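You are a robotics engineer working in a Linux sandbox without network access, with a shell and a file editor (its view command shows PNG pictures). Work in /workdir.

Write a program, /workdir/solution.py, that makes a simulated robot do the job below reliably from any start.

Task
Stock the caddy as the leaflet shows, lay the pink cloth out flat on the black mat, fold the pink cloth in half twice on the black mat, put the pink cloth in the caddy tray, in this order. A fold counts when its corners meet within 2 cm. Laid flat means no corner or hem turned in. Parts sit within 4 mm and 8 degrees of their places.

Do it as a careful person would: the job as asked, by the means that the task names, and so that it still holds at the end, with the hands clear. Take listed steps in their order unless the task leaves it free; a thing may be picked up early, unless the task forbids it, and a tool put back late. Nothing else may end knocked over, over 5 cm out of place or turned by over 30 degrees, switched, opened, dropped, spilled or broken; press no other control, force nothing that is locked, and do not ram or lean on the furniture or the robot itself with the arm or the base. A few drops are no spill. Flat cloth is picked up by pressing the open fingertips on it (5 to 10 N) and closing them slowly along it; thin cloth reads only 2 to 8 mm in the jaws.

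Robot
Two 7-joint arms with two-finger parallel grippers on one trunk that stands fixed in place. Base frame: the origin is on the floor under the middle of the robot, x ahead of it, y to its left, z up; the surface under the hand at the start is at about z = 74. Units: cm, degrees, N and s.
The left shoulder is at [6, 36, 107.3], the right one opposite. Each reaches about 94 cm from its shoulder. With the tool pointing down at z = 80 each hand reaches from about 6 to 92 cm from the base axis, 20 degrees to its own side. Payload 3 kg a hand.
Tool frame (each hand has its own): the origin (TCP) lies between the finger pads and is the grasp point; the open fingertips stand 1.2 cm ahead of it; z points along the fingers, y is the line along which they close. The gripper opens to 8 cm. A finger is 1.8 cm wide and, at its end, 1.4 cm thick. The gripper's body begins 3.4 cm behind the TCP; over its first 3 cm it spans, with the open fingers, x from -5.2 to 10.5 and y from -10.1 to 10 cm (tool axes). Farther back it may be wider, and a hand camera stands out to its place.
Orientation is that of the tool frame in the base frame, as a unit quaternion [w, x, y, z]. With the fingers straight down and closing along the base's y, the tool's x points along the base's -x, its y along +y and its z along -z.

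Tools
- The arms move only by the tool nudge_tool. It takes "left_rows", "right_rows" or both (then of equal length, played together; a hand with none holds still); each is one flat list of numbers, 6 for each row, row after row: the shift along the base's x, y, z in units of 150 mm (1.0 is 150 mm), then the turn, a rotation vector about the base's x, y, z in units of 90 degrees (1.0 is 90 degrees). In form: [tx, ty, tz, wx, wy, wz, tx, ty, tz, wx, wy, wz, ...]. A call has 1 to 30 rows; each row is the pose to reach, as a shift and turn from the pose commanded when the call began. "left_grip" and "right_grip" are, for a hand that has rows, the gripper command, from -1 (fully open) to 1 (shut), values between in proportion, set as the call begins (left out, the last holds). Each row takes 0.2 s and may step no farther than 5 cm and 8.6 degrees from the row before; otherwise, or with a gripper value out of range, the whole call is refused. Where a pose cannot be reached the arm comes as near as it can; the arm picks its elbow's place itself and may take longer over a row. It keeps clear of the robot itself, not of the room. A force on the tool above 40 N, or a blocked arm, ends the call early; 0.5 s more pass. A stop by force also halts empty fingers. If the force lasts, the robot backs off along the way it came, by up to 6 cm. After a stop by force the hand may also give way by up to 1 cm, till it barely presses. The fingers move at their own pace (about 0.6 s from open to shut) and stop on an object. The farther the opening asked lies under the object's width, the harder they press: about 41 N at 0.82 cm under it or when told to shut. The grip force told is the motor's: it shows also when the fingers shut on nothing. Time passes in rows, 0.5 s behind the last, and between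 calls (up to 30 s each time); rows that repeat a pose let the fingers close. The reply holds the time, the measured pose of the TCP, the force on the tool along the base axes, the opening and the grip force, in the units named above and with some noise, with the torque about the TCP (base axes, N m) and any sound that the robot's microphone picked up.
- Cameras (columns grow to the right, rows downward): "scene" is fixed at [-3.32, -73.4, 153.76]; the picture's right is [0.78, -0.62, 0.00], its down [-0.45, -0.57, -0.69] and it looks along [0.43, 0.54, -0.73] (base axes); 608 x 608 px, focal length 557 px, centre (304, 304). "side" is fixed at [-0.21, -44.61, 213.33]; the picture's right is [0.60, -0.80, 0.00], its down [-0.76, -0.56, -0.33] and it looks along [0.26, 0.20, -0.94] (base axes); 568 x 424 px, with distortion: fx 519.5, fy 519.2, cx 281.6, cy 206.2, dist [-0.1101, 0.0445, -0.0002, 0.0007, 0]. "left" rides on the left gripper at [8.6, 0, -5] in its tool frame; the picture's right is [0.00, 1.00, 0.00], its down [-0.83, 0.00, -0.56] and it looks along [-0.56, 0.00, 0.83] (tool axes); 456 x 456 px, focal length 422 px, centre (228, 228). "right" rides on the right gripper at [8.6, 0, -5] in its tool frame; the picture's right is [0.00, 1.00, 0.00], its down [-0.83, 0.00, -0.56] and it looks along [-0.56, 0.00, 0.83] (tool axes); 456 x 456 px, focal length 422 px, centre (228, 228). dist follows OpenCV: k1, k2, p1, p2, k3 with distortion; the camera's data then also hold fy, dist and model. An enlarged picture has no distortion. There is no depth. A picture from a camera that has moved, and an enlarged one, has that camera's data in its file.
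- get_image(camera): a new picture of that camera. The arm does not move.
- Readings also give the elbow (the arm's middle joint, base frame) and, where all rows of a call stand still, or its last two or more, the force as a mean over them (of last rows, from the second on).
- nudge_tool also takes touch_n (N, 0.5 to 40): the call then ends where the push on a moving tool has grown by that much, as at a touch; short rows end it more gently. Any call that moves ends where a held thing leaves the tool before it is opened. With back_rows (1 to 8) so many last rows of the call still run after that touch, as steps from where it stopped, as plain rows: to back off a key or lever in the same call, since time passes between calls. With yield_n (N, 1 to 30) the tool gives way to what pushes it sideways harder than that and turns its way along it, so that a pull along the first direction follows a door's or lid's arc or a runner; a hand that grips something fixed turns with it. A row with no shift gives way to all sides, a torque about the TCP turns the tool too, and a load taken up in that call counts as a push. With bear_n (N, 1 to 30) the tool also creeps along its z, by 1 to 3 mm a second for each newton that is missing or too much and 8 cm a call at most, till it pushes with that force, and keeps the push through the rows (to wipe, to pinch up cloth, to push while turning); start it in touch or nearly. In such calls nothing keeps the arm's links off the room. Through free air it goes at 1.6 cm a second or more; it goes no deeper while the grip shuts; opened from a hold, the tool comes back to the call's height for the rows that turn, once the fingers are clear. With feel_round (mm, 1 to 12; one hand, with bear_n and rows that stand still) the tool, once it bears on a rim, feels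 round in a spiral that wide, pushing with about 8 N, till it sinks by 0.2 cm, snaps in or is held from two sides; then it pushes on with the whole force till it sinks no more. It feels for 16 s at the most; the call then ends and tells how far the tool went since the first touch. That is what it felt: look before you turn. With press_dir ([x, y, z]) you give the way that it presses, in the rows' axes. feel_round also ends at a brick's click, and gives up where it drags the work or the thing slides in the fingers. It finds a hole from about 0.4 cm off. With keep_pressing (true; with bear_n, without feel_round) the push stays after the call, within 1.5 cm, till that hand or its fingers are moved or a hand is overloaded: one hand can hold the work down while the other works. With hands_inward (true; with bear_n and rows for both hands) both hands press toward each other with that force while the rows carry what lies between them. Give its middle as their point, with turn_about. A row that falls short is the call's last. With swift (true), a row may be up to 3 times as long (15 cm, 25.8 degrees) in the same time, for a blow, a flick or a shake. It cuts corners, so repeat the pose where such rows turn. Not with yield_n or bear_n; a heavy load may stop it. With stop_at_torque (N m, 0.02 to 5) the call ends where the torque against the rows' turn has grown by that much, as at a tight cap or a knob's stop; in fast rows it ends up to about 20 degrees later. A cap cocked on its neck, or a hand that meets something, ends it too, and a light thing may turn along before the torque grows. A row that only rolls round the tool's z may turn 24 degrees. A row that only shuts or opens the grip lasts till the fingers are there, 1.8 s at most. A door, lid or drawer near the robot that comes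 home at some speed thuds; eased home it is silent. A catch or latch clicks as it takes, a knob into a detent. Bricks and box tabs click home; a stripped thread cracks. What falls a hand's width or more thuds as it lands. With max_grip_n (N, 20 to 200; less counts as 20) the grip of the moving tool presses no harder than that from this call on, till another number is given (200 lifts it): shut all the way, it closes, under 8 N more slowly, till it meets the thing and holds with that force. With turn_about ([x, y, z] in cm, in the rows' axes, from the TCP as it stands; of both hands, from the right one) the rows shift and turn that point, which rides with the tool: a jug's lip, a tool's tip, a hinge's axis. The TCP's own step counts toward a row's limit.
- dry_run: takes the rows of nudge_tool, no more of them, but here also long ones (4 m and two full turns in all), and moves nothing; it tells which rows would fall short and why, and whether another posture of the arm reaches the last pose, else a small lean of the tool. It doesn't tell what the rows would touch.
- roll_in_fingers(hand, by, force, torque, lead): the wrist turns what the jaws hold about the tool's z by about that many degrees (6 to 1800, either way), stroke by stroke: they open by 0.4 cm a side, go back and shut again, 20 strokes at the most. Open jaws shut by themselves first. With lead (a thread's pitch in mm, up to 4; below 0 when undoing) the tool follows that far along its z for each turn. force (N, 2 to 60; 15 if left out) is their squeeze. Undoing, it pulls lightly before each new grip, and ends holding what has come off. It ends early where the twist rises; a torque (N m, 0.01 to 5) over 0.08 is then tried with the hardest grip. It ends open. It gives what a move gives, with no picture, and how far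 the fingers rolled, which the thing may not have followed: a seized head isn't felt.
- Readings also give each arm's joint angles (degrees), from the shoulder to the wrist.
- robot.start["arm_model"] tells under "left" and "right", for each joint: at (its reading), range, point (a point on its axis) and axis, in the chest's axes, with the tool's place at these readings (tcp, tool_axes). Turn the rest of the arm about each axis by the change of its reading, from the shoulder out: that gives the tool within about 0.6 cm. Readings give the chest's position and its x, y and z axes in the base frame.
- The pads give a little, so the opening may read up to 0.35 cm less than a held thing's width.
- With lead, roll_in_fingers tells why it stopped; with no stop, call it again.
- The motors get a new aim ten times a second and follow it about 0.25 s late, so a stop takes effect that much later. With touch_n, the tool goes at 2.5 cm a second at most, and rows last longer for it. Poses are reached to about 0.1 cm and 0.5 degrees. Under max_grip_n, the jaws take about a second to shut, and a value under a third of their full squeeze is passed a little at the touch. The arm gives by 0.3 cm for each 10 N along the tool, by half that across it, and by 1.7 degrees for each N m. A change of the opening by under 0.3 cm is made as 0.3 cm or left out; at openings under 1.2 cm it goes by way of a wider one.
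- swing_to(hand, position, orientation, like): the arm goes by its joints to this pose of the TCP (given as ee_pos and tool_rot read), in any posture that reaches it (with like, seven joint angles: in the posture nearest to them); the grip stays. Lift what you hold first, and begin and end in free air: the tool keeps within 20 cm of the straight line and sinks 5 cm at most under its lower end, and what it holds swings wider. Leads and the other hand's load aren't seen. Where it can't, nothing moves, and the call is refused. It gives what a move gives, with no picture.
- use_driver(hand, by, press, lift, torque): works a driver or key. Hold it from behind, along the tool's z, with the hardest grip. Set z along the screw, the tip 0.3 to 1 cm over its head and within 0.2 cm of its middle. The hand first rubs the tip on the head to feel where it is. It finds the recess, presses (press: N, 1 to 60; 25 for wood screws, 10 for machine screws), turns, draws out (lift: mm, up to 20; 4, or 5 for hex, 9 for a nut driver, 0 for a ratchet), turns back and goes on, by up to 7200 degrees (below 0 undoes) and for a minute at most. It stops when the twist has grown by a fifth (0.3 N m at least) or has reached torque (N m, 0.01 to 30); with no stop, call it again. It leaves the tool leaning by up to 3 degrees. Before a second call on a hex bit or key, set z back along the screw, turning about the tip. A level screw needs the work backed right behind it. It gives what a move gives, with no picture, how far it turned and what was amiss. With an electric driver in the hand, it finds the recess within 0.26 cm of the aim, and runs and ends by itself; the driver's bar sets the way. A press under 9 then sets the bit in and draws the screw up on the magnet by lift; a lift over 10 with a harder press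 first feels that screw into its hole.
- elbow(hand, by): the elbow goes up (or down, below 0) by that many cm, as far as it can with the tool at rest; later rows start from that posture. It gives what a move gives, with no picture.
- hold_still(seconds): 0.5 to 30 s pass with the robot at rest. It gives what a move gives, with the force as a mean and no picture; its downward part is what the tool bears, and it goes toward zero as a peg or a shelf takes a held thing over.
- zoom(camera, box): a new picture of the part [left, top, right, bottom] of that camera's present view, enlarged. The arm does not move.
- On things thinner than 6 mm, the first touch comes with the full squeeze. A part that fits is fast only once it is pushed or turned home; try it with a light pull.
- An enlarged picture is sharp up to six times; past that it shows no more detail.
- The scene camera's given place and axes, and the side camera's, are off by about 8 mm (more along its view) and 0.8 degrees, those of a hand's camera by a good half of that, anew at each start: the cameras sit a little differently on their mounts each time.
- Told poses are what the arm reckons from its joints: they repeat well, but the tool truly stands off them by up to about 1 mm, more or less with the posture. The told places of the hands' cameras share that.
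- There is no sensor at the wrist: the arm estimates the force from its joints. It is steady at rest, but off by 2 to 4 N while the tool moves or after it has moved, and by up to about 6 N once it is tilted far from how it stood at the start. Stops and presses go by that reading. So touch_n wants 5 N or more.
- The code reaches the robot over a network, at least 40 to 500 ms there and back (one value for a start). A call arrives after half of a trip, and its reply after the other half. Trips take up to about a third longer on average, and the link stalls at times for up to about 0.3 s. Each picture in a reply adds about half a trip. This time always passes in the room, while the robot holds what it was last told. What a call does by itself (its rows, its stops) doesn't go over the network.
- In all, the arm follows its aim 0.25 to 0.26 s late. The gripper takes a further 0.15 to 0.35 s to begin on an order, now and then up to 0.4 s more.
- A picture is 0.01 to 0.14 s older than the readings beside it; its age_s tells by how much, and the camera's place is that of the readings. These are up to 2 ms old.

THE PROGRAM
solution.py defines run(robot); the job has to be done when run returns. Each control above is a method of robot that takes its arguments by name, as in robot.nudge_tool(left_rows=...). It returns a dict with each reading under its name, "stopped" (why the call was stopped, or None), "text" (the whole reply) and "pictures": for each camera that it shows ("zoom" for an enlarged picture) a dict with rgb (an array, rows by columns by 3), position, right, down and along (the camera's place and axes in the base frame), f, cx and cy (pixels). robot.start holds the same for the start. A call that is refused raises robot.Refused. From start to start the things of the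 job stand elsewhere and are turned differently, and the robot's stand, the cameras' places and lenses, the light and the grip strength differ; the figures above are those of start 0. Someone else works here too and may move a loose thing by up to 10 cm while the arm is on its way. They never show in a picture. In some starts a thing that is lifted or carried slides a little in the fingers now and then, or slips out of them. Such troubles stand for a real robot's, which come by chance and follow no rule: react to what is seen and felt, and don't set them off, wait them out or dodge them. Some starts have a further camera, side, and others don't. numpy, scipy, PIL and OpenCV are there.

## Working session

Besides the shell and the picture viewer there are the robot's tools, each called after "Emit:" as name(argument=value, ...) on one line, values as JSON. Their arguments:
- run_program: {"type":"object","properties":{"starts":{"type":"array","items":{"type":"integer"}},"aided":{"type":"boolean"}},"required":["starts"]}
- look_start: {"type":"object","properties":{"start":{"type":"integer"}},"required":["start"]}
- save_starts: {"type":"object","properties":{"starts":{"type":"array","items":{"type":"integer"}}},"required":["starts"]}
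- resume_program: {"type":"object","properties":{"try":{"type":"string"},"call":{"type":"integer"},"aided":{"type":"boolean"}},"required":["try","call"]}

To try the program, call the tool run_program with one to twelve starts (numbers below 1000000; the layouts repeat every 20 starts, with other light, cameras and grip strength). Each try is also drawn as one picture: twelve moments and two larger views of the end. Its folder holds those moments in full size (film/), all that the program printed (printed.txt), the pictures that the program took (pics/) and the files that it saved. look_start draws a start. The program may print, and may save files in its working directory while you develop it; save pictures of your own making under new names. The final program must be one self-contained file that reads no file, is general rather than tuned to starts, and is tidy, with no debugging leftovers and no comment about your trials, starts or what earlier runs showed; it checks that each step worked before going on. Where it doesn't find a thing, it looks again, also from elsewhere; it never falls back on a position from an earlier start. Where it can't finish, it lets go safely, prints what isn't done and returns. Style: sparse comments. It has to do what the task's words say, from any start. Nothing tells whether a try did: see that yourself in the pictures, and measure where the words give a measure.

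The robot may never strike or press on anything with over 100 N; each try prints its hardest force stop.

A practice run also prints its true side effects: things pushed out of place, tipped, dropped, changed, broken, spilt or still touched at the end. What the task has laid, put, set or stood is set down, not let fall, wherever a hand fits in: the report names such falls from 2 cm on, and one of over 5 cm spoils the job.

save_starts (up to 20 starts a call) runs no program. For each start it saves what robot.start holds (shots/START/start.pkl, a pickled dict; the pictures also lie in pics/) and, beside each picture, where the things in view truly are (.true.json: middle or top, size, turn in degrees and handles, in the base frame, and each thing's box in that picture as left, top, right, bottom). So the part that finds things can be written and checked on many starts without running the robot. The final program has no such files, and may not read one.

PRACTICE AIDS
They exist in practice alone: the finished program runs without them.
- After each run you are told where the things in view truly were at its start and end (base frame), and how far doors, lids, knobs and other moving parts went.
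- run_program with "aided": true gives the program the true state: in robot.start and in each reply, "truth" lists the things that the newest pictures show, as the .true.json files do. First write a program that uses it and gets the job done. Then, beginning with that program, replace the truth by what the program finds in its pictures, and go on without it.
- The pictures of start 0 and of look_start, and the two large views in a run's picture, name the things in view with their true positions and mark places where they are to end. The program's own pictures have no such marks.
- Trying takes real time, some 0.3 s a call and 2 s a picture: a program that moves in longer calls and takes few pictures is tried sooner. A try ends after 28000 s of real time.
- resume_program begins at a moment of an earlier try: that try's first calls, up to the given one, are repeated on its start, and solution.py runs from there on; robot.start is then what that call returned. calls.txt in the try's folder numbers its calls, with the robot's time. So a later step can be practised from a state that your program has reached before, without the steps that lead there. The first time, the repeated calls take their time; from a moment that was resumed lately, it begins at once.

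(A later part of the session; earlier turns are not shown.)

View /workdir/v/sc0.png

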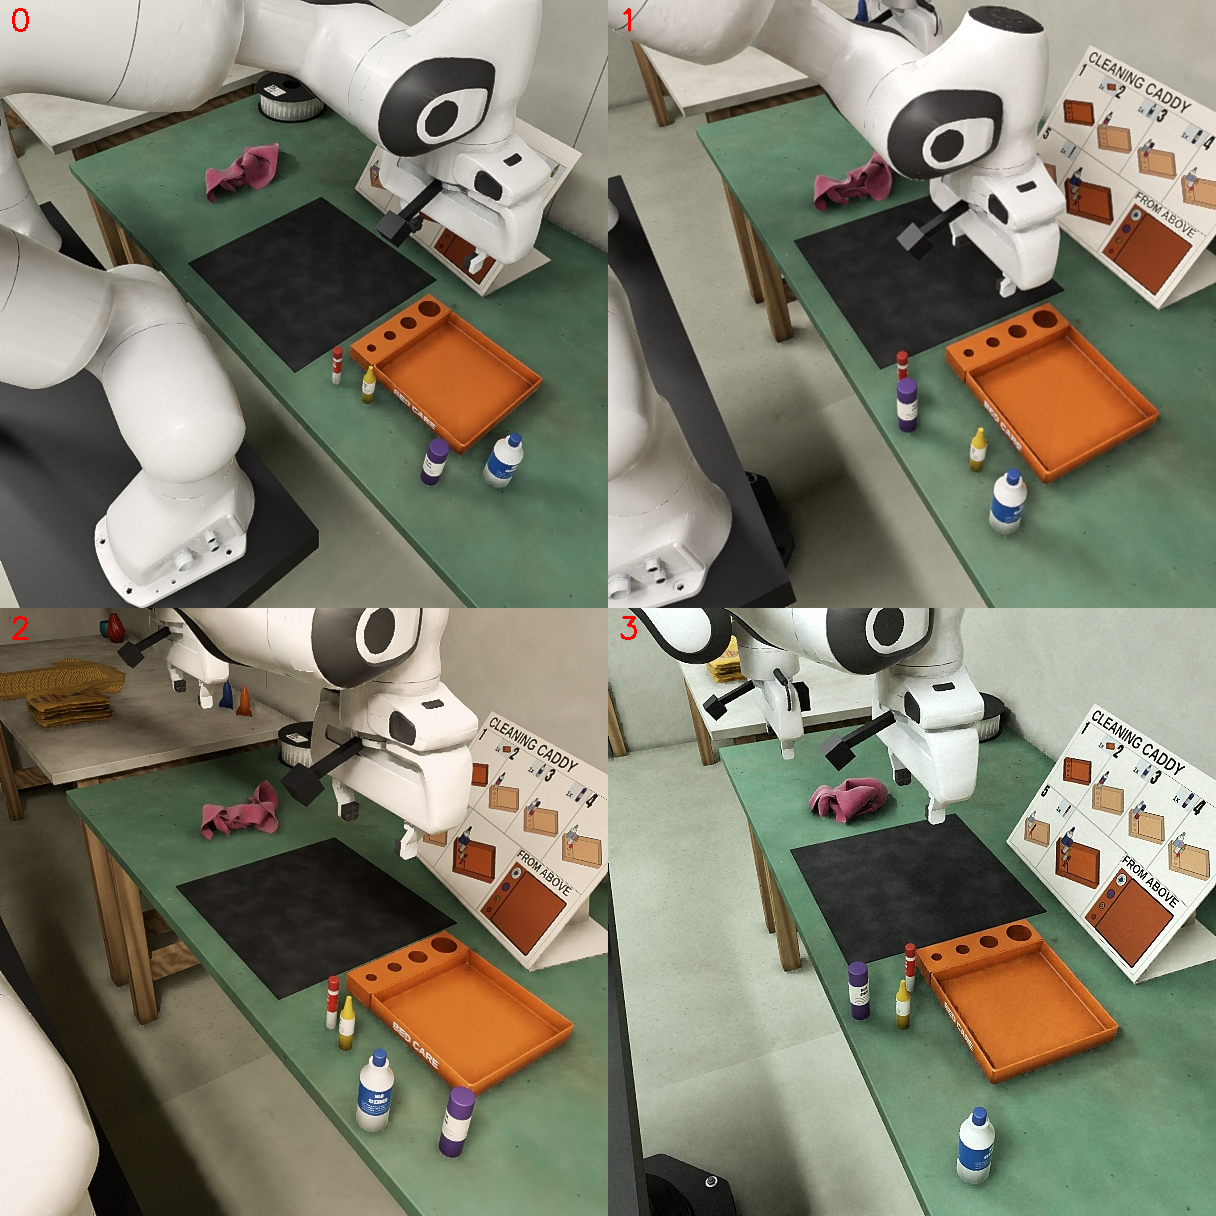

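View /workdir/v/sc1.png

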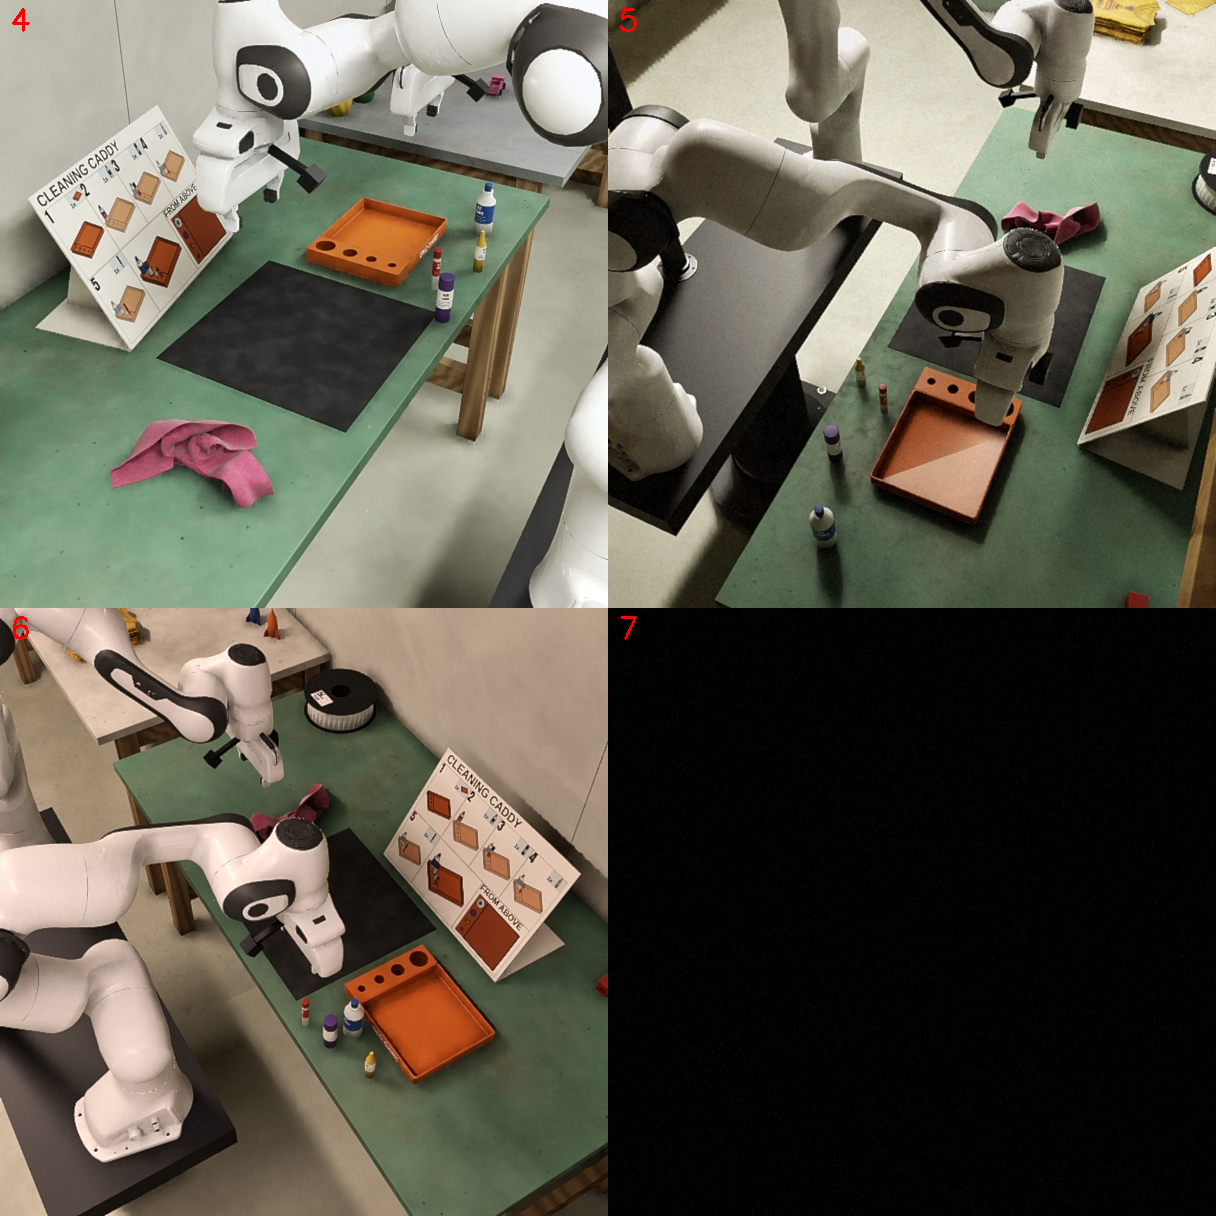

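```bash
cd /workdir; python3 -c "
import json,glob
for s in range(20):
    th={}
    for f in glob.glob(f'shots/{s}/pics/*.true.json'):
        for t in json.load(open(f))['things']: th[t['name']]=t
    print('--',s)
    for n,t in sorted(th.items()):
        if 'cloth' in n: print('  ',n,t['centre'],t['lies_open'],t['top_z'],t['own_corners'])
        else: print('  ',n[:12],t.get('centre',t.get('top')),t['size'],t['yaw'],t.get('tilt',''))
"
```

```text
-- 0
   black mat [48.2, -8.0, 74.3] [36.0, 36.0] -90.0 
   caddy tray [49.7, -44.5, 74.7] [18.6, 18.6] -90.0 
   cleaning cad [49.7, -41.8, 75.6] [25.0, 19.6, 3.3] -90.0 0
   glue stick [34.1, -53.5, 78.6] [2.7, 2.7, 9.2] 84.0 0
   leaflet [81.2, -15.0, 87.3] [42.0, 19.3, 26.5] -97.0 0
   oil dropper [36.2, -37.7, 78.4] [1.9, 1.9, 8.8] -85.0 0
   pink cloth [56.8, 28.4, 76.0] 0.25 79.5 [[45.3, 24.0, 74.1], [56.9, 26.7, 74.1], [64.9, 39.3, 74.1], [56.2, 21.8, 74.1]]
   spray bottle [41.8, -59.6, 79.7] [3.8, 3.8, 11.5] 163.0 0
   tube of nozz [34.7, -31.7, 78.3] [1.5, 1.5, 8.6] -90.0 0
-- 1
   black mat [58.2, -8.0, 74.3] [36.0, 36.0] -90.0 
   caddy tray [59.7, -44.5, 74.7] [18.6, 18.6] -90.0 
   cleaning cad [59.7, -41.8, 75.6] [25.0, 19.6, 3.3] -90.0 0
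   glue stick [39.0, -36.9, 78.6] [2.7, 2.7, 9.2] -156.0 0
   oil dropper [43.9, -47.3, 78.4] [1.9, 1.9, 8.8] -82.0 0
   pink cloth [59.4, 19.9, 75.9] 0.22 80.6 [[48.9, 15.7, 74.1], [59.9, 17.3, 74.1], [67.9, 30.9, 74.1], [60.0, 13.3, 74.1]]
   spray bottle [42.7, -55.5, 79.7] [3.8, 3.8, 11.5] 18.0 0
   tube of nozz [41.3, -31.5, 78.3] [1.5, 1.5, 8.6] -119.0 0
-- 2
   black mat [63.2, 7.0, 74.3] [36.0, 36.0] -90.0 
   caddy tray [64.7, -29.5, 74.7] [18.6, 18.6] -90.0 
   cleaning cad [64.7, -26.8, 75.6] [25.0, 19.6, 3.3] -90.0 0
   glue stick [48.9, -42.6, 78.6] [2.7, 2.7, 9.2] -119.0 0
   oil dropper [48.1, -23.4, 78.4] [1.9, 1.9, 8.8] -109.0 0
   pink cloth [69.0, 41.4, 76.0] 0.2 80.8 [[58.5, 37.6, 74.1], [68.9, 40.3, 74.1], [74.7, 50.8, 74.1], [71.0, 33.1, 74.3]]
   spray bottle [43.7, -34.7, 79.7] [3.8, 3.8, 11.5] -29.0 0
   tube of nozz [48.7, -19.3, 78.3] [1.5, 1.5, 8.6] -123.0 0
-- 3
   black mat [68.2, 12.0, 74.3] [36.0, 36.0] -90.0 
   caddy tray [69.7, -24.5, 74.7] [18.6, 18.6] -90.0 
   cleaning cad [69.7, -21.8, 75.6] [25.0, 19.6, 3.3] -90.0 0
   glue stick [48.6, -15.5, 78.6] [2.7, 2.7, 9.2] 16.0 0
   oil dropper [53.5, -19.9, 78.4] [1.9, 1.9, 8.8] -100.0 0
   pink cloth [67.2, 41.3, 76.0] 0.21 79.2 [[57.6, 41.5, 74.4], [68.0, 41.2, 74.1], [75.9, 51.1, 74.2], [61.8, 36.9, 74.1]]
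   spray bottle [52.5, -43.5, 79.7] [3.8, 3.8, 11.5] -147.0 0
   tube of nozz [57.2, -13.7, 78.3] [1.5, 1.5, 8.6] -99.0 0
-- 4
   black mat [63.2, 7.0, 74.3] [36.0, 36.0] -90.0 
   caddy tray [64.7, -29.5, 74.7] [18.6, 18.6] -90.0 
   cleaning cad [64.7, -26.8, 75.6] [25.0, 19.6, 3.3] -90.0 0
   glue stick [43.8, -9.8, 78.6] [2.7, 2.7, 9.2] -153.0 0
   oil dropper [44.0, -28.5, 78.4] [1.9, 1.9, 8.8] -109.0 0
   pink cloth [59.5, 41.2, 76.4] 0.19 82.3 [[48.0, 41.0, 74.3], [60.1, 39.8, 74.1], [68.2, 51.1, 74.1], [53.0, 37.3, 77.7]]
   spray bottle [48.4, -42.8, 79.7] [3.8, 3.8, 11.5] 155.0 0
   tube of nozz [48.9, -18.2, 78.3] [1.5, 1.5, 8.6] -113.0 0
-- 5
   black mat [53.2, 17.0, 74.3] [36.0, 36.0] -90.0 
   caddy tray [54.7, -19.5, 74.7] [18.6, 18.6] -90.0 
   cleaning cad [54.7, -16.8, 75.6] [25.0, 19.6, 3.3] -90.0 0
   glue stick [36.9, -26.8, 78.6] [2.7, 2.7, 9.2] 97.0 0
   leaflet [87.1, 12.9, 87.3] [42.0, 19.3, 26.5] -94.0 0
   oil dropper [34.4, -11.1, 78.4] [1.9, 1.9, 8.8] -117.0 0
   pink cloth [55.7, 44.9, 76.2] 0.2 81.4 [[45.7, 39.8, 74.1], [56.1, 42.7, 74.1], [61.4, 56.4, 74.1], [56.1, 37.4, 74.1]]
   spray bottle [42.3, -40.8, 79.7] [3.8, 3.8, 11.5] -155.0 0
   test cube [92.1, -31.7, 75.5] [3.0, 3.0, 3.0] -81.0 0
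   tube of nozz [40.9, -14.7, 78.3] [1.5, 1.5, 8.6] -114.0 0
-- 6
   black mat [58.2, -13.0, 74.3] [36.0, 36.0] -90.0 
   caddy tray [59.7, -49.5, 74.7] [18.6, 18.6] -90.0 
   cleaning cad [59.7, -46.8, 75.6] [25.0, 19.6, 3.3] -90.0 0
   glue stick [41.1, -42.9, 78.6] [2.7, 2.7, 9.2] 26.0 0
   oil dropper [44.0, -52.7, 78.4] [1.9, 1.9, 8.8] -79.0 0
   pink cloth [64.7, 13.4, 76.0] 0.2 81.6 [[52.3, 13.3, 74.3], [62.7, 14.1, 74.1], [76.5, 22.4, 74.3], [61.3, 7.2, 74.9]]
   spray bottle [46.5, -42.9, 79.7] [3.8, 3.8, 11.5] 93.0 0
   tube of nozz [39.2, -36.5, 78.3] [1.5, 1.5, 8.6] -99.0 0
-- 7
   black mat [48.2, 2.0, 74.3] [36.0, 36.0] -90.0 
   caddy tray [49.7, -34.5, 74.7] [18.6, 18.6] -90.0 
   cleaning cad [49.7, -31.8, 75.6] [25.0, 19.6, 3.3] -90.0 0
   glue stick [31.8, -38.9, 78.6] [2.7, 2.7, 9.2] 83.0 0
   oil dropper [36.5, -38.6, 78.4] [1.9, 1.9, 8.8] -107.0 0
   pink cloth [48.8, 38.3, 75.7] 0.21 80.0 [[38.3, 36.5, 74.1], [47.2, 38.8, 74.1], [59.4, 48.2, 74.6], [45.0, 32.3, 74.2]]
   spray bottle [34.4, -26.8, 79.7] [3.8, 3.8, 11.5] -9.0 0
   tube of nozz [32.3, -21.9, 78.3] [1.5, 1.5, 8.6] -80.0 0
-- 8
   black mat [58.2, 7.0, 74.3] [36.0, 36.0] -90.0 
   caddy tray [59.7, -29.5, 74.7] [18.6, 18.6] -90.0 
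   cleaning cad [59.7, -26.8, 75.6] [25.0, 19.6, 3.3] -90.0 0
   glue stick [39.1, -22.6, 78.6] [2.7, 2.7, 9.2] 167.0 0
   oil dropper [45.7, -34.5, 78.4] [1.9, 1.9, 8.8] -60.0 0
   pink cloth [64.2, 33.8, 75.9] 0.2 81.7 [[53.1, 32.1, 74.1], [62.5, 33.7, 74.1], [73.5, 43.1, 74.1], [61.3, 28.3, 74.9]]
   spray bottle [47.1, -45.7, 79.7] [3.8, 3.8, 11.5] -163.0 0
   tube of nozz [40.2, -14.8, 78.3] [1.5, 1.5, 8.6] -60.0 0
-- 9
   black mat [53.2, 7.0, 74.3] [36.0, 36.0] -90.0 
   caddy tray [54.7, -29.5, 74.7] [18.6, 18.6] -90.0 
   cleaning cad [54.7, -26.8, 75.6] [25.0, 19.6, 3.3] -90.0 0
   glue stick [40.4, -20.5, 78.6] [2.7, 2.7, 9.2] -13.0 0
   oil dropper [38.7, -30.4, 78.4] [1.9, 1.9, 8.8] -101.0 0
   pink cloth [58.5, 40.2, 76.4] 0.19 82.0 [[49.0, 34.3, 74.1], [60.3, 38.2, 74.1], [64.1, 51.3, 74.1], [58.3, 34.5, 74.8]]
   spray bottle [45.2, -51.1, 79.7] [3.8, 3.8, 11.5] 44.0 0
   tube of nozz [36.0, -20.5, 78.3] [1.5, 1.5, 8.6] -120.0 0
-- 10
   black mat [53.2, 7.0, 74.3] [36.0, 36.0] -90.0 
   caddy tray [54.7, -29.5, 74.7] [18.6, 18.6] -90.0 
   cleaning cad [54.7, -26.8, 75.6] [25.0, 19.6, 3.3] -90.0 0
   glue stick [33.4, -16.0, 78.6] [2.7, 2.7, 9.2] -82.0 0
   leaflet [85.0, 2.3, 87.3] [42.0, 19.3, 26.5] -98.0 0
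   oil dropper [40.1, -32.5, 78.4] [1.9, 1.9, 8.8] -73.0 0
   pink cloth [57.5, 40.9, 75.9] 0.2 80.0 [[47.0, 41.1, 74.5], [58.0, 39.6, 74.1], [65.2, 49.6, 74.1], [53.8, 34.7, 74.1]]
   spray bottle [36.8, -38.4, 79.7] [3.8, 3.8, 11.5] -31.0 0
   tube of nozz [36.8, -21.7, 78.3] [1.5, 1.5, 8.6] -88.0 0
-- 11
   black mat [53.2, -3.0, 74.3] [36.0, 36.0] -90.0 
   caddy tray [54.7, -39.5, 74.7] [18.6, 18.6] -90.0 
   cleaning cad [54.7, -36.8, 75.6] [25.0, 19.6, 3.3] -90.0 0
   glue stick [40.1, -34.3, 78.6] [2.7, 2.7, 9.2] 67.0 0
   oil dropper [36.5, -39.6, 78.4] [1.9, 1.9, 8.8] -80.0 0
   pink cloth [59.3, 31.3, 76.0] 0.19 81.4 [[51.3, 24.6, 74.1], [60.2, 30.2, 74.1], [62.4, 41.1, 74.4], [62.1, 25.2, 74.1]]
   spray bottle [47.2, -54.5, 79.7] [3.8, 3.8, 11.5] 123.0 0
   tube of nozz [33.7, -28.3, 78.3] [1.5, 1.5, 8.6] -66.0 0
-- 12
   black mat [53.2, -23.0, 74.3] [36.0, 36.0] -90.0 
   caddy tray [54.7, -59.5, 74.7] [18.6, 18.6] -90.0 
   cleaning cad [54.7, -56.8, 75.6] [25.0, 19.6, 3.3] -90.0 0
   glue stick [40.2, -55.0, 78.6] [2.7, 2.7, 9.2] -172.0 0
   leaflet [87.8, -26.2, 87.3] [42.0, 19.3, 26.5] -78.0 0
   oil dropper [35.8, -53.4, 78.4] [1.9, 1.9, 8.8] -114.0 0
   pink cloth [60.9, 9.3, 76.1] 0.21 80.9 [[51.3, 3.4, 74.1], [61.1, 7.6, 74.1], [67.9, 20.8, 74.1], [62.4, 3.5, 74.1]]
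   spray bottle [38.2, -64.5, 79.7] [3.8, 3.8, 11.5] 146.0 0
   tube of nozz [36.5, -49.0, 78.3] [1.5, 1.5, 8.6] -74.0 0
-- 13
   black mat [53.2, -13.0, 74.3] [36.0, 36.0] -90.0 
   caddy tray [54.7, -49.5, 74.7] [18.6, 18.6] -90.0 
   cleaning cad [54.7, -46.8, 75.6] [25.0, 19.6, 3.3] -90.0 0
   glue stick [38.2, -45.1, 78.6] [2.7, 2.7, 9.2] -99.0 0
   oil dropper [37.7, -54.0, 78.4] [1.9, 1.9, 8.8] -73.0 0
   pink cloth [55.7, 14.3, 76.0] 0.26 79.4 [[43.8, 9.2, 74.1], [55.5, 14.1, 74.1], [62.5, 25.5, 74.1], [55.2, 8.0, 74.1]]
   spray bottle [44.6, -65.2, 79.7] [3.8, 3.8, 11.5] 99.0 0
   tube of nozz [37.0, -39.6, 78.3] [1.5, 1.5, 8.6] -63.0 0
-- 14
   black mat [63.2, -8.0, 74.3] [36.0, 36.0] -90.0 
   caddy tray [64.7, -44.5, 74.7] [18.6, 18.6] -90.0 
   cleaning cad [64.7, -41.8, 75.6] [25.0, 19.6, 3.3] -90.0 0
   glue stick [51.5, -30.4, 78.6] [2.7, 2.7, 9.2] -95.0 0
   oil dropper [48.3, -36.9, 78.4] [1.9, 1.9, 8.8] -120.0 0
   pink cloth [69.0, 18.8, 75.9] 0.27 80.2 [[57.8, 15.3, 74.1], [68.0, 19.2, 74.1], [77.3, 29.7, 74.2], [70.7, 10.1, 74.1]]
   spray bottle [46.0, -56.9, 79.7] [3.8, 3.8, 11.5] 147.0 0
   tube of nozz [52.0, -35.7, 78.3] [1.5, 1.5, 8.6] -94.0 0
-- 15
   black mat [58.2, -13.0, 74.3] [36.0, 36.0] -90.0 
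   caddy tray [59.7, -49.5, 74.7] [18.6, 18.6] -90.0 
   cleaning cad [59.7, -46.8, 75.6] [25.0, 19.6, 3.3] -90.0 0
   glue stick [55.1, -68.3, 78.6] [2.7, 2.7, 9.2] 46.0 0
   leaflet [91.4, -33.6, 87.3] [42.0, 19.3, 26.5] -85.0 0
   oil dropper [45.9, -49.0, 78.4] [1.9, 1.9, 8.8] -120.0 0
   pink cloth [59.0, 19.0, 75.9] 0.23 79.5 [[46.9, 13.6, 74.1], [59.6, 18.2, 74.1], [62.7, 31.9, 74.1], [62.0, 9.5, 76.1]]
   spray bottle [47.9, -66.3, 79.7] [3.8, 3.8, 11.5] 150.0 0
   tube of nozz [41.3, -38.3, 78.3] [1.5, 1.5, 8.6] -73.0 0
-- 16
   black mat [58.2, 2.0, 74.3] [36.0, 36.0] -90.0 
   caddy tray [59.7, -34.5, 74.7] [18.6, 18.6] -90.0 
   cleaning cad [59.7, -31.8, 75.6] [25.0, 19.6, 3.3] -90.0 0
   glue stick [46.1, -28.6, 78.6] [2.7, 2.7, 9.2] 166.0 0
   oil dropper [46.8, -40.4, 78.4] [1.9, 1.9, 8.8] -85.0 0
   pink cloth [58.8, 36.7, 76.3] 0.2 80.0 [[47.7, 38.5, 74.5], [59.0, 37.0, 74.1], [67.2, 46.2, 74.1], [51.9, 34.9, 78.5]]
   spray bottle [49.7, -51.0, 79.7] [3.8, 3.8, 11.5] -4.0 0
   tube of nozz [39.5, -24.8, 78.3] [1.5, 1.5, 8.6] -68.0 0
-- 17
   black mat [58.2, -8.0, 74.3] [36.0, 36.0] -90.0 
   caddy tray [59.7, -44.5, 74.7] [18.6, 18.6] -90.0 
   cleaning cad [59.7, -41.8, 75.6] [25.0, 19.6, 3.3] -90.0 0
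   glue stick [42.1, -39.6, 78.6] [2.7, 2.7, 9.2] 178.0 0
   oil dropper [47.2, -40.2, 78.4] [1.9, 1.9, 8.8] -97.0 0
   pink cloth [62.8, 27.9, 76.0] 0.25 79.5 [[53.3, 21.0, 74.1], [62.5, 26.8, 74.1], [69.7, 40.1, 74.1], [63.8, 21.3, 74.1]]
   spray bottle [47.1, -63.2, 79.7] [3.8, 3.8, 11.5] -17.0 0
   tube of nozz [45.0, -34.6, 78.3] [1.5, 1.5, 8.6] -85.0 0
-- 18
   black mat [63.2, -3.0, 74.3] [36.0, 36.0] -90.0 
   caddy tray [64.7, -39.5, 74.7] [18.6, 18.6] -90.0 
   cleaning cad [64.7, -36.8, 75.6] [25.0, 19.6, 3.3] -90.0 0
   glue stick [44.5, -31.7, 78.6] [2.7, 2.7, 9.2] 13.0 0
   oil dropper [49.1, -30.9, 78.4] [1.9, 1.9, 8.8] -88.0 0
   pink cloth [72.9, 22.7, 75.9] 0.24 79.6 [[62.1, 22.3, 74.1], [71.5, 23.8, 74.1], [84.8, 30.8, 75.4], [69.7, 15.6, 74.1]]
   spray bottle [48.9, -60.4, 79.7] [3.8, 3.8, 11.5] -49.0 0
   tube of nozz [44.0, -26.9, 78.3] [1.5, 1.5, 8.6] -82.0 0
-- 19
   black mat [53.2, 7.0, 74.3] [36.0, 36.0] -90.0 
   caddy tray [54.7, -29.5, 74.7] [18.6, 18.6] -90.0 
   cleaning cad [54.7, -26.8, 75.6] [25.0, 19.6, 3.3] -90.0 0
   glue stick [33.4, -17.8, 78.6] [2.7, 2.7, 9.2] 16.0 0
   leaflet [87.7, -12.5, 87.3] [42.0, 19.3, 26.5] -76.0 0
   oil dropper [33.7, -22.3, 78.4] [1.9, 1.9, 8.8] -82.0 0
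   pink cloth [61.7, 38.1, 76.0] 0.2 81.5 [[51.0, 38.4, 74.2], [60.3, 38.6, 74.1], [71.2, 46.3, 74.1], [57.9, 31.4, 75.0]]
   spray bottle [40.4, -49.5, 79.7] [3.8, 3.8, 11.5] 19.0 0
   tube of nozz [41.1, -17.5, 78.3] [1.5, 1.5, 8.6] -122.0 0
```

```bash
cd /workdir; python3 -c "
import pickle, numpy as np, cv2
for cam in ['left','right','side','scene']:
    ims=[]
    for s in range(20):
        d=pickle.load(open(f'shots/{s}/start.pkl','rb'))
        p=d['pictures'][cam]
        im=p['rgb'].copy()
        if cam in('left','right'): print(cam,s,im.shape,p['f'],p['cx'],p['cy'],'dist' in p, np.round(p['position']-np.array(d[cam+'_ee_pos']),2), p['along'])
        im=cv2.resize(im,(304,304),interpolation=cv2.INTER_AREA)
        cv2.putText(im,str(s),(10,30),0,1,(255,0,0),2)
        ims.append(im)
    cv2.imwrite(f'v/all_{cam}.png',np.vstack([np.hstack(ims[i*5:i*5+5]) for i in range(4)])[:,:,::-1])
"
```

```text
left 0 (456, 456, 3) 421.5 228.0 228.0 False [-8.7   0.14  5.03] [ 5.623e-01 -6.000e-04 -8.269e-01]
left 1 (456, 456, 3) 421.5 228.0 228.0 False [-8.56  0.06  5.03] [ 0.562   0.     -0.8272]
left 2 (456, 456, 3) 421.5 228.0 228.0 False [-8.7   0.04  5.04] [ 0.5631  0.0048 -0.8264]
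left 3 (456, 456, 3) 421.5 228.0 228.0 False [-8.59  0.13  5.02] [ 5.649e-01 -4.000e-04 -8.252e-01]
left 4 (456, 456, 3) 421.5 228.0 228.0 False [-8.54 -0.05  5.05] [ 0.5606 -0.0012 -0.8281]
left 5 (456, 456, 3) 421.5 228.0 228.0 False [-8.75 -0.02  5.06] [ 0.561   0.0014 -0.8278]
left 6 (456, 456, 3) 421.5 228.0 228.0 False [-8.72  0.12  5.04] [ 0.5622  0.0014 -0.827 ]
left 7 (456, 456, 3) 421.5 228.0 228.0 False [-8.57  0.06  5.  ] [ 5.622e-01  1.000e-04 -8.271e-01]
left 8 (456, 456, 3) 421.5 228.0 228.0 False [-8.73  0.1   5.04] [ 0.5629 -0.0027 -0.8265]
left 9 (456, 456, 3) 421.5 228.0 228.0 False [-8.64  0.12  5.04] [ 0.5628 -0.0014 -0.8266]
left 10 (456, 456, 3) 421.5 228.0 228.0 False [-8.48 -0.04  5.04] [ 5.629e-01  2.000e-04 -8.265e-01]
left 11 (456, 456, 3) 421.5 228.0 228.0 False [-8.5  -0.1   5.03] [ 0.5611 -0.0018 -0.8278]
left 12 (456, 456, 3) 421.5 228.0 228.0 False [-8.54 -0.08  5.05] [ 5.614e-01 -5.000e-04 -8.276e-01]
left 13 (456, 456, 3) 421.5 228.0 228.0 False [-8.76 -0.02  5.05] [ 0.5617  0.001  -0.8273]
left 14 (456, 456, 3) 421.5 228.0 228.0 False [-8.54 -0.09  5.02] [ 0.5621 -0.0011 -0.8271]
left 15 (456, 456, 3) 421.5 228.0 228.0 False [-8.51 -0.09  5.08] [ 5.615e-01 -1.000e-04 -8.275e-01]
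left 16 (456, 456, 3) 421.5 228.0 228.0 False [-8.49 -0.02  5.03] [ 0.5625 -0.0013 -0.8268]
left 17 (456, 456, 3) 421.5 228.0 228.0 False [-8.58 -0.07  5.04] [ 0.5619 -0.003  -0.8271]
left 18 (456, 456, 3) 421.5 228.0 228.0 False [-8.74  0.03  5.09] [ 5.624e-01  3.000e-04 -8.269e-01]
left 19 (456, 456, 3) 421.5 228.0 228.0 False [-8.73  0.11  5.03] [ 0.5614  0.0015 -0.8275]
right 0 (456, 456, 3) 421.5 228.0 228.0 False [-8.63 -0.05  5.16] [ 0.5607 -0.     -0.828 ]
right 1 (456, 456, 3) 421.5 228.0 228.0 False [-8.67  0.    5.12] [ 5.628e-01  2.000e-04 -8.266e-01]
right 2 (456, 456, 3) 421.5 228.0 228.0 False [-8.62 -0.01  5.12] [ 5.627e-01  5.000e-04 -8.267e-01]
right 3 (456, 456, 3) 421.5 228.0 228.0 False [-8.69  0.    5.14] [ 0.5629 -0.0017 -0.8265]
right 4 (456, 456, 3) 421.5 228.0 228.0 False [-8.6   0.04  5.11] [ 0.5608 -0.0013 -0.8279]
right 5 (456, 456, 3) 421.5 228.0 228.0 False [-8.58 -0.03  5.14] [ 0.5617  0.002  -0.8273]
right 6 (456, 456, 3) 421.5 228.0 228.0 False [-8.6  -0.05  5.11] [ 5.620e-01  7.000e-04 -8.271e-01]
right 7 (456, 456, 3) 421.5 228.0 228.0 False [-8.65  0.05  5.12] [ 0.5616 -0.0017 -0.8274]
right 8 (456, 456, 3) 421.5 228.0 228.0 False [-8.6  -0.02  5.12] [ 0.5621 -0.0038 -0.8271]
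right 9 (456, 456, 3) 421.5 228.0 228.0 False [-8.67 -0.02  5.13] [ 0.5616 -0.0019 -0.8274]
right 10 (456, 456, 3) 421.5 228.0 228.0 False [-8.64  0.1   5.12] [ 5.630e-01 -5.000e-04 -8.265e-01]
right 11 (456, 456, 3) 421.5 228.0 228.0 False [-8.63  0.05  5.14] [ 0.5612 -0.0021 -0.8277]
right 12 (456, 456, 3) 421.5 228.0 228.0 False [-8.62  0.03  5.1 ] [ 5.613e-01 -7.000e-04 -8.276e-01]
right 13 (456, 456, 3) 421.5 228.0 228.0 False [-8.6  -0.02  5.11] [ 5.614e-01  8.000e-04 -8.275e-01]
right 14 (456, 456, 3) 421.5 228.0 228.0 False [-8.58  0.03  5.14] [ 0.5617 -0.0013 -0.8273]
right 15 (456, 456, 3) 421.5 228.0 228.0 False [-8.58  0.04  5.12] [ 0.5625 -0.0009 -0.8269]
right 16 (456, 456, 3) 421.5 228.0 228.0 False [-8.62  0.04  5.12] [ 0.5623 -0.0012 -0.827 ]
right 17 (456, 456, 3) 421.5 228.0 228.0 False [-8.61  0.04  5.1 ] [ 5.621e-01 -6.000e-04 -8.270e-01]
right 18 (456, 456, 3) 421.5 228.0 228.0 False [-8.63 -0.07  5.08] [ 5.624e-01  4.000e-04 -8.268e-01]
right 19 (456, 456, 3) 421.5 228.0 228.0 False [-8.65 -0.06  5.13] [ 0.5627  0.0014 -0.8267]
```

View /workdir/v/all_right.png

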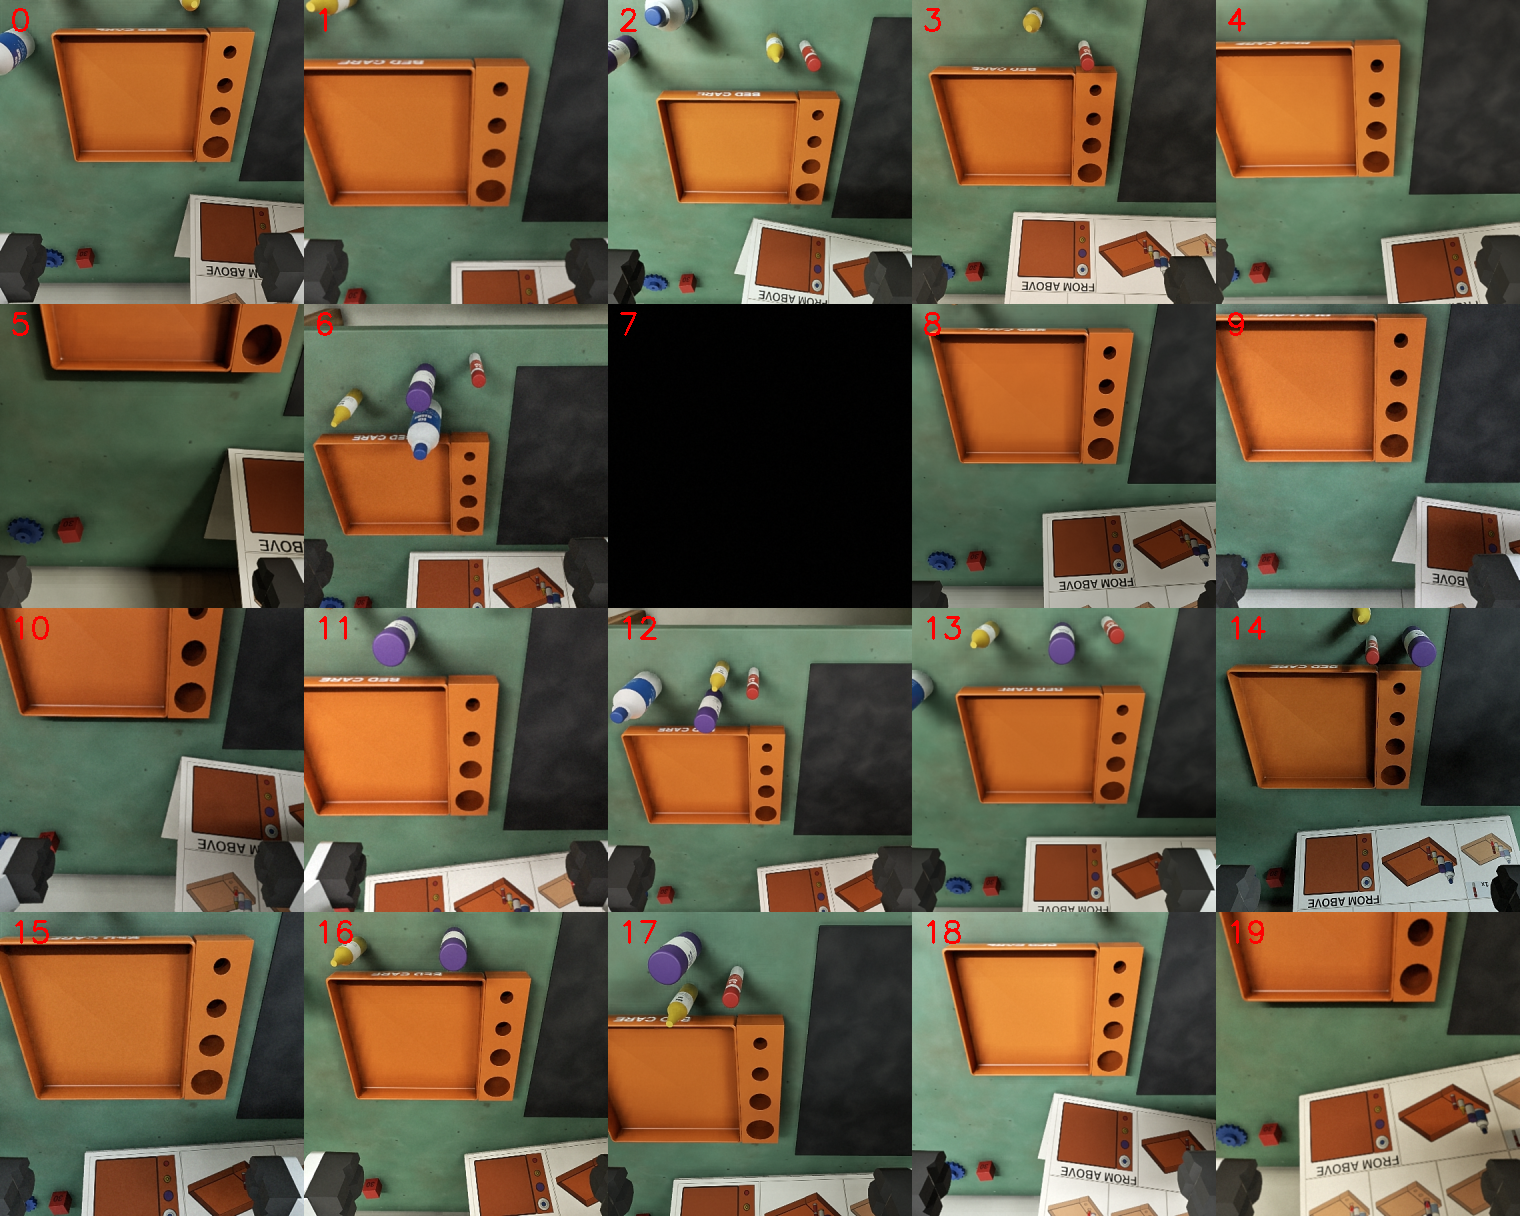

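View /workdir/v/all_side.png

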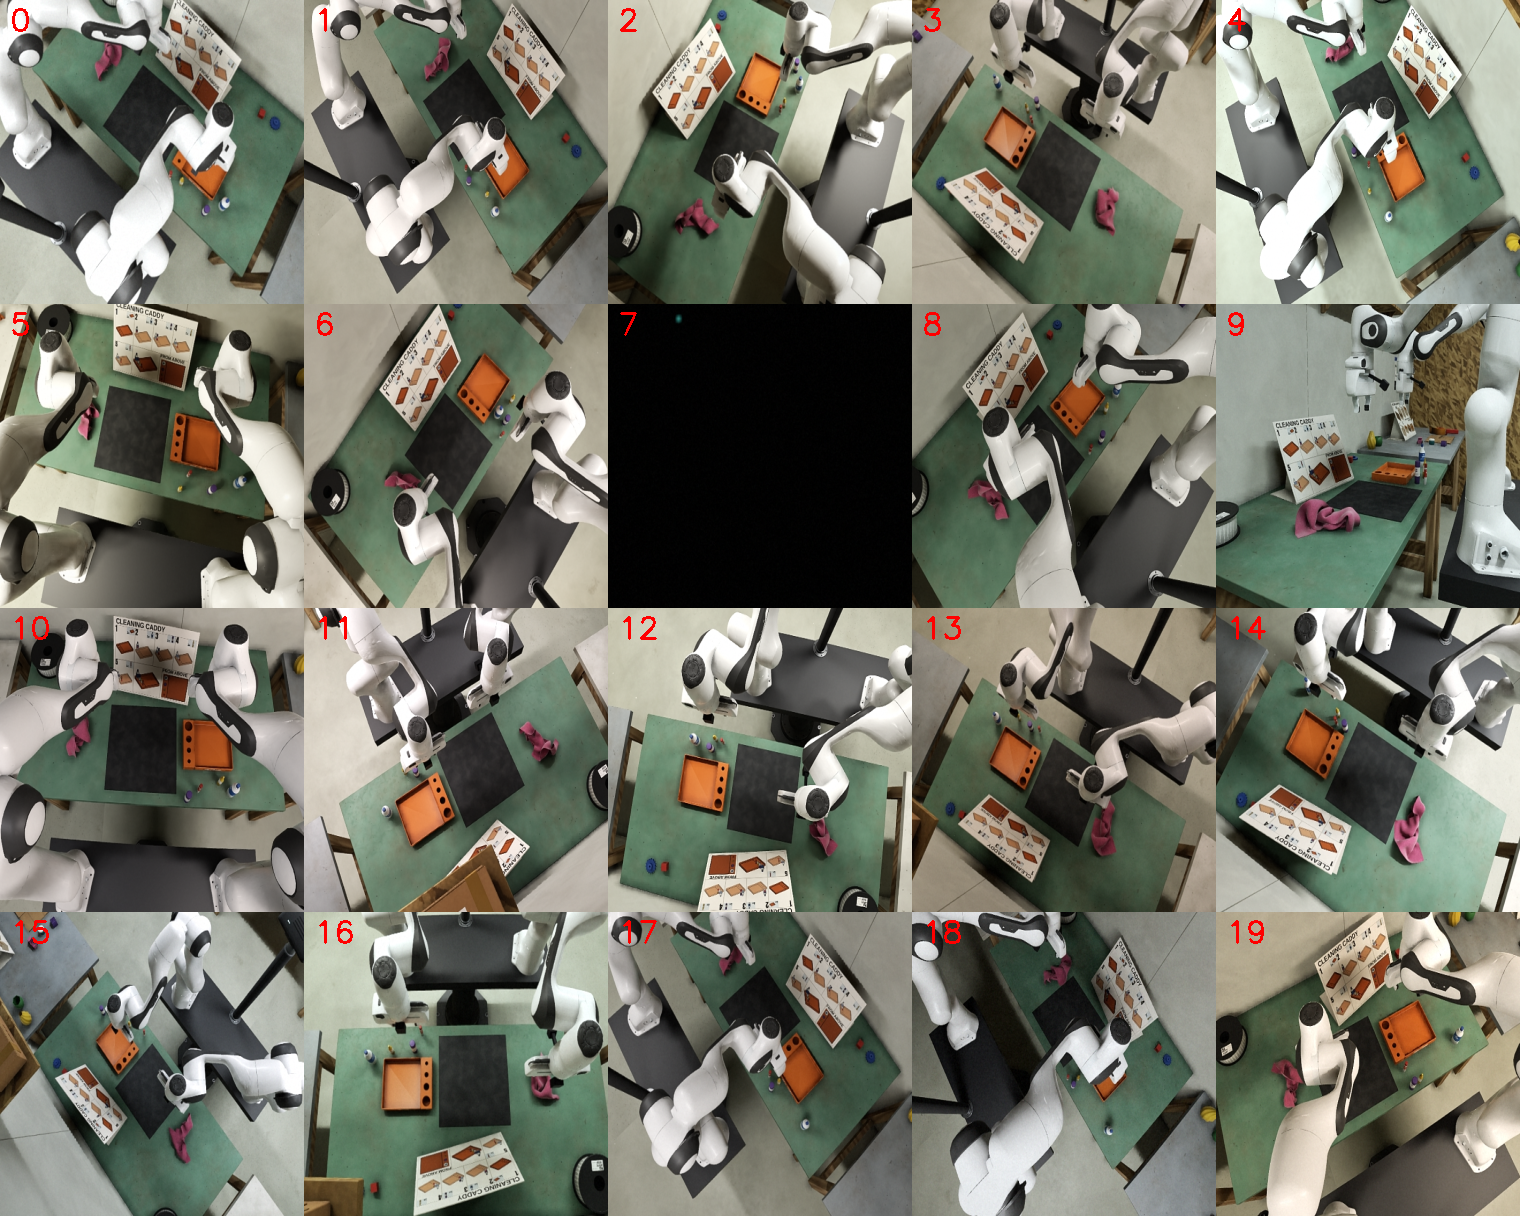

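View /workdir/v/all_left.png

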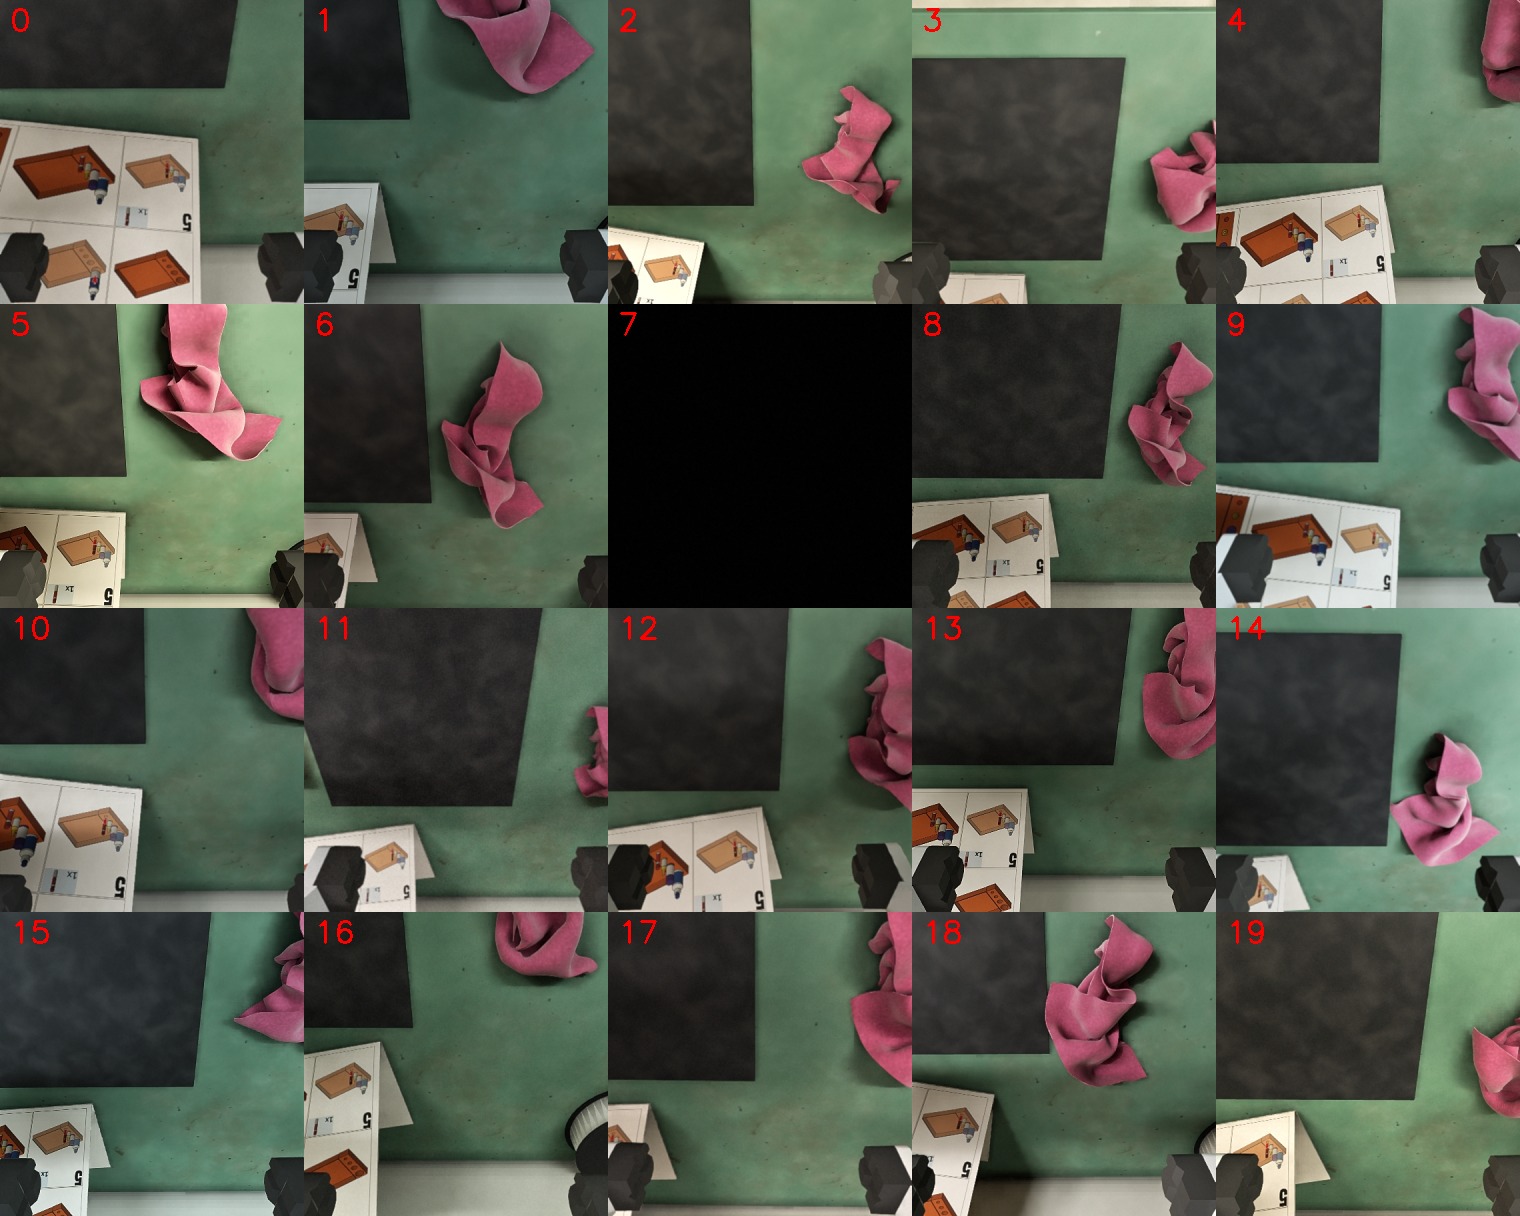

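```bash
cd /workdir; python3 -c "
import pickle, numpy as np, cv2
d=pickle.load(open('shots/7/start.pkl','rb'))
ims=[]
for c,p in d['pictures'].items():
    im=p['rgb']; print(c,im.mean(),im.max(),im.std())
    b=cv2.GaussianBlur(im.astype(np.float32),(0,0),3)
    b=(b-b.min())/(np.percentile(b,99.5)-b.min())*255
    ims.append(cv2.resize(np.clip(b,0,255).astype(np.uint8),(400,400)))
cv2.imwrite('v/dark7.png',np.hstack(ims)[:,:,::-1])
d=pickle.load(open('shots/3/start.pkl','rb'))
im=d['pictures']['scene']['rgb'][80:390,380:608]
cv2.imwrite('v/leaf.png',cv2.resize(im,None,fx=3,fy=3,interpolation=cv2.INTER_CUBIC)[:,:,::-1])
"
```

```text
scene 1.5417595438019391 12 1.6607613219343484
right 0.9177038447727506 5 0.8220069013153641
left 1.082400353955063 5 0.7610907266246077
side 1.2903739259456108 133 1.7999370429872783
```

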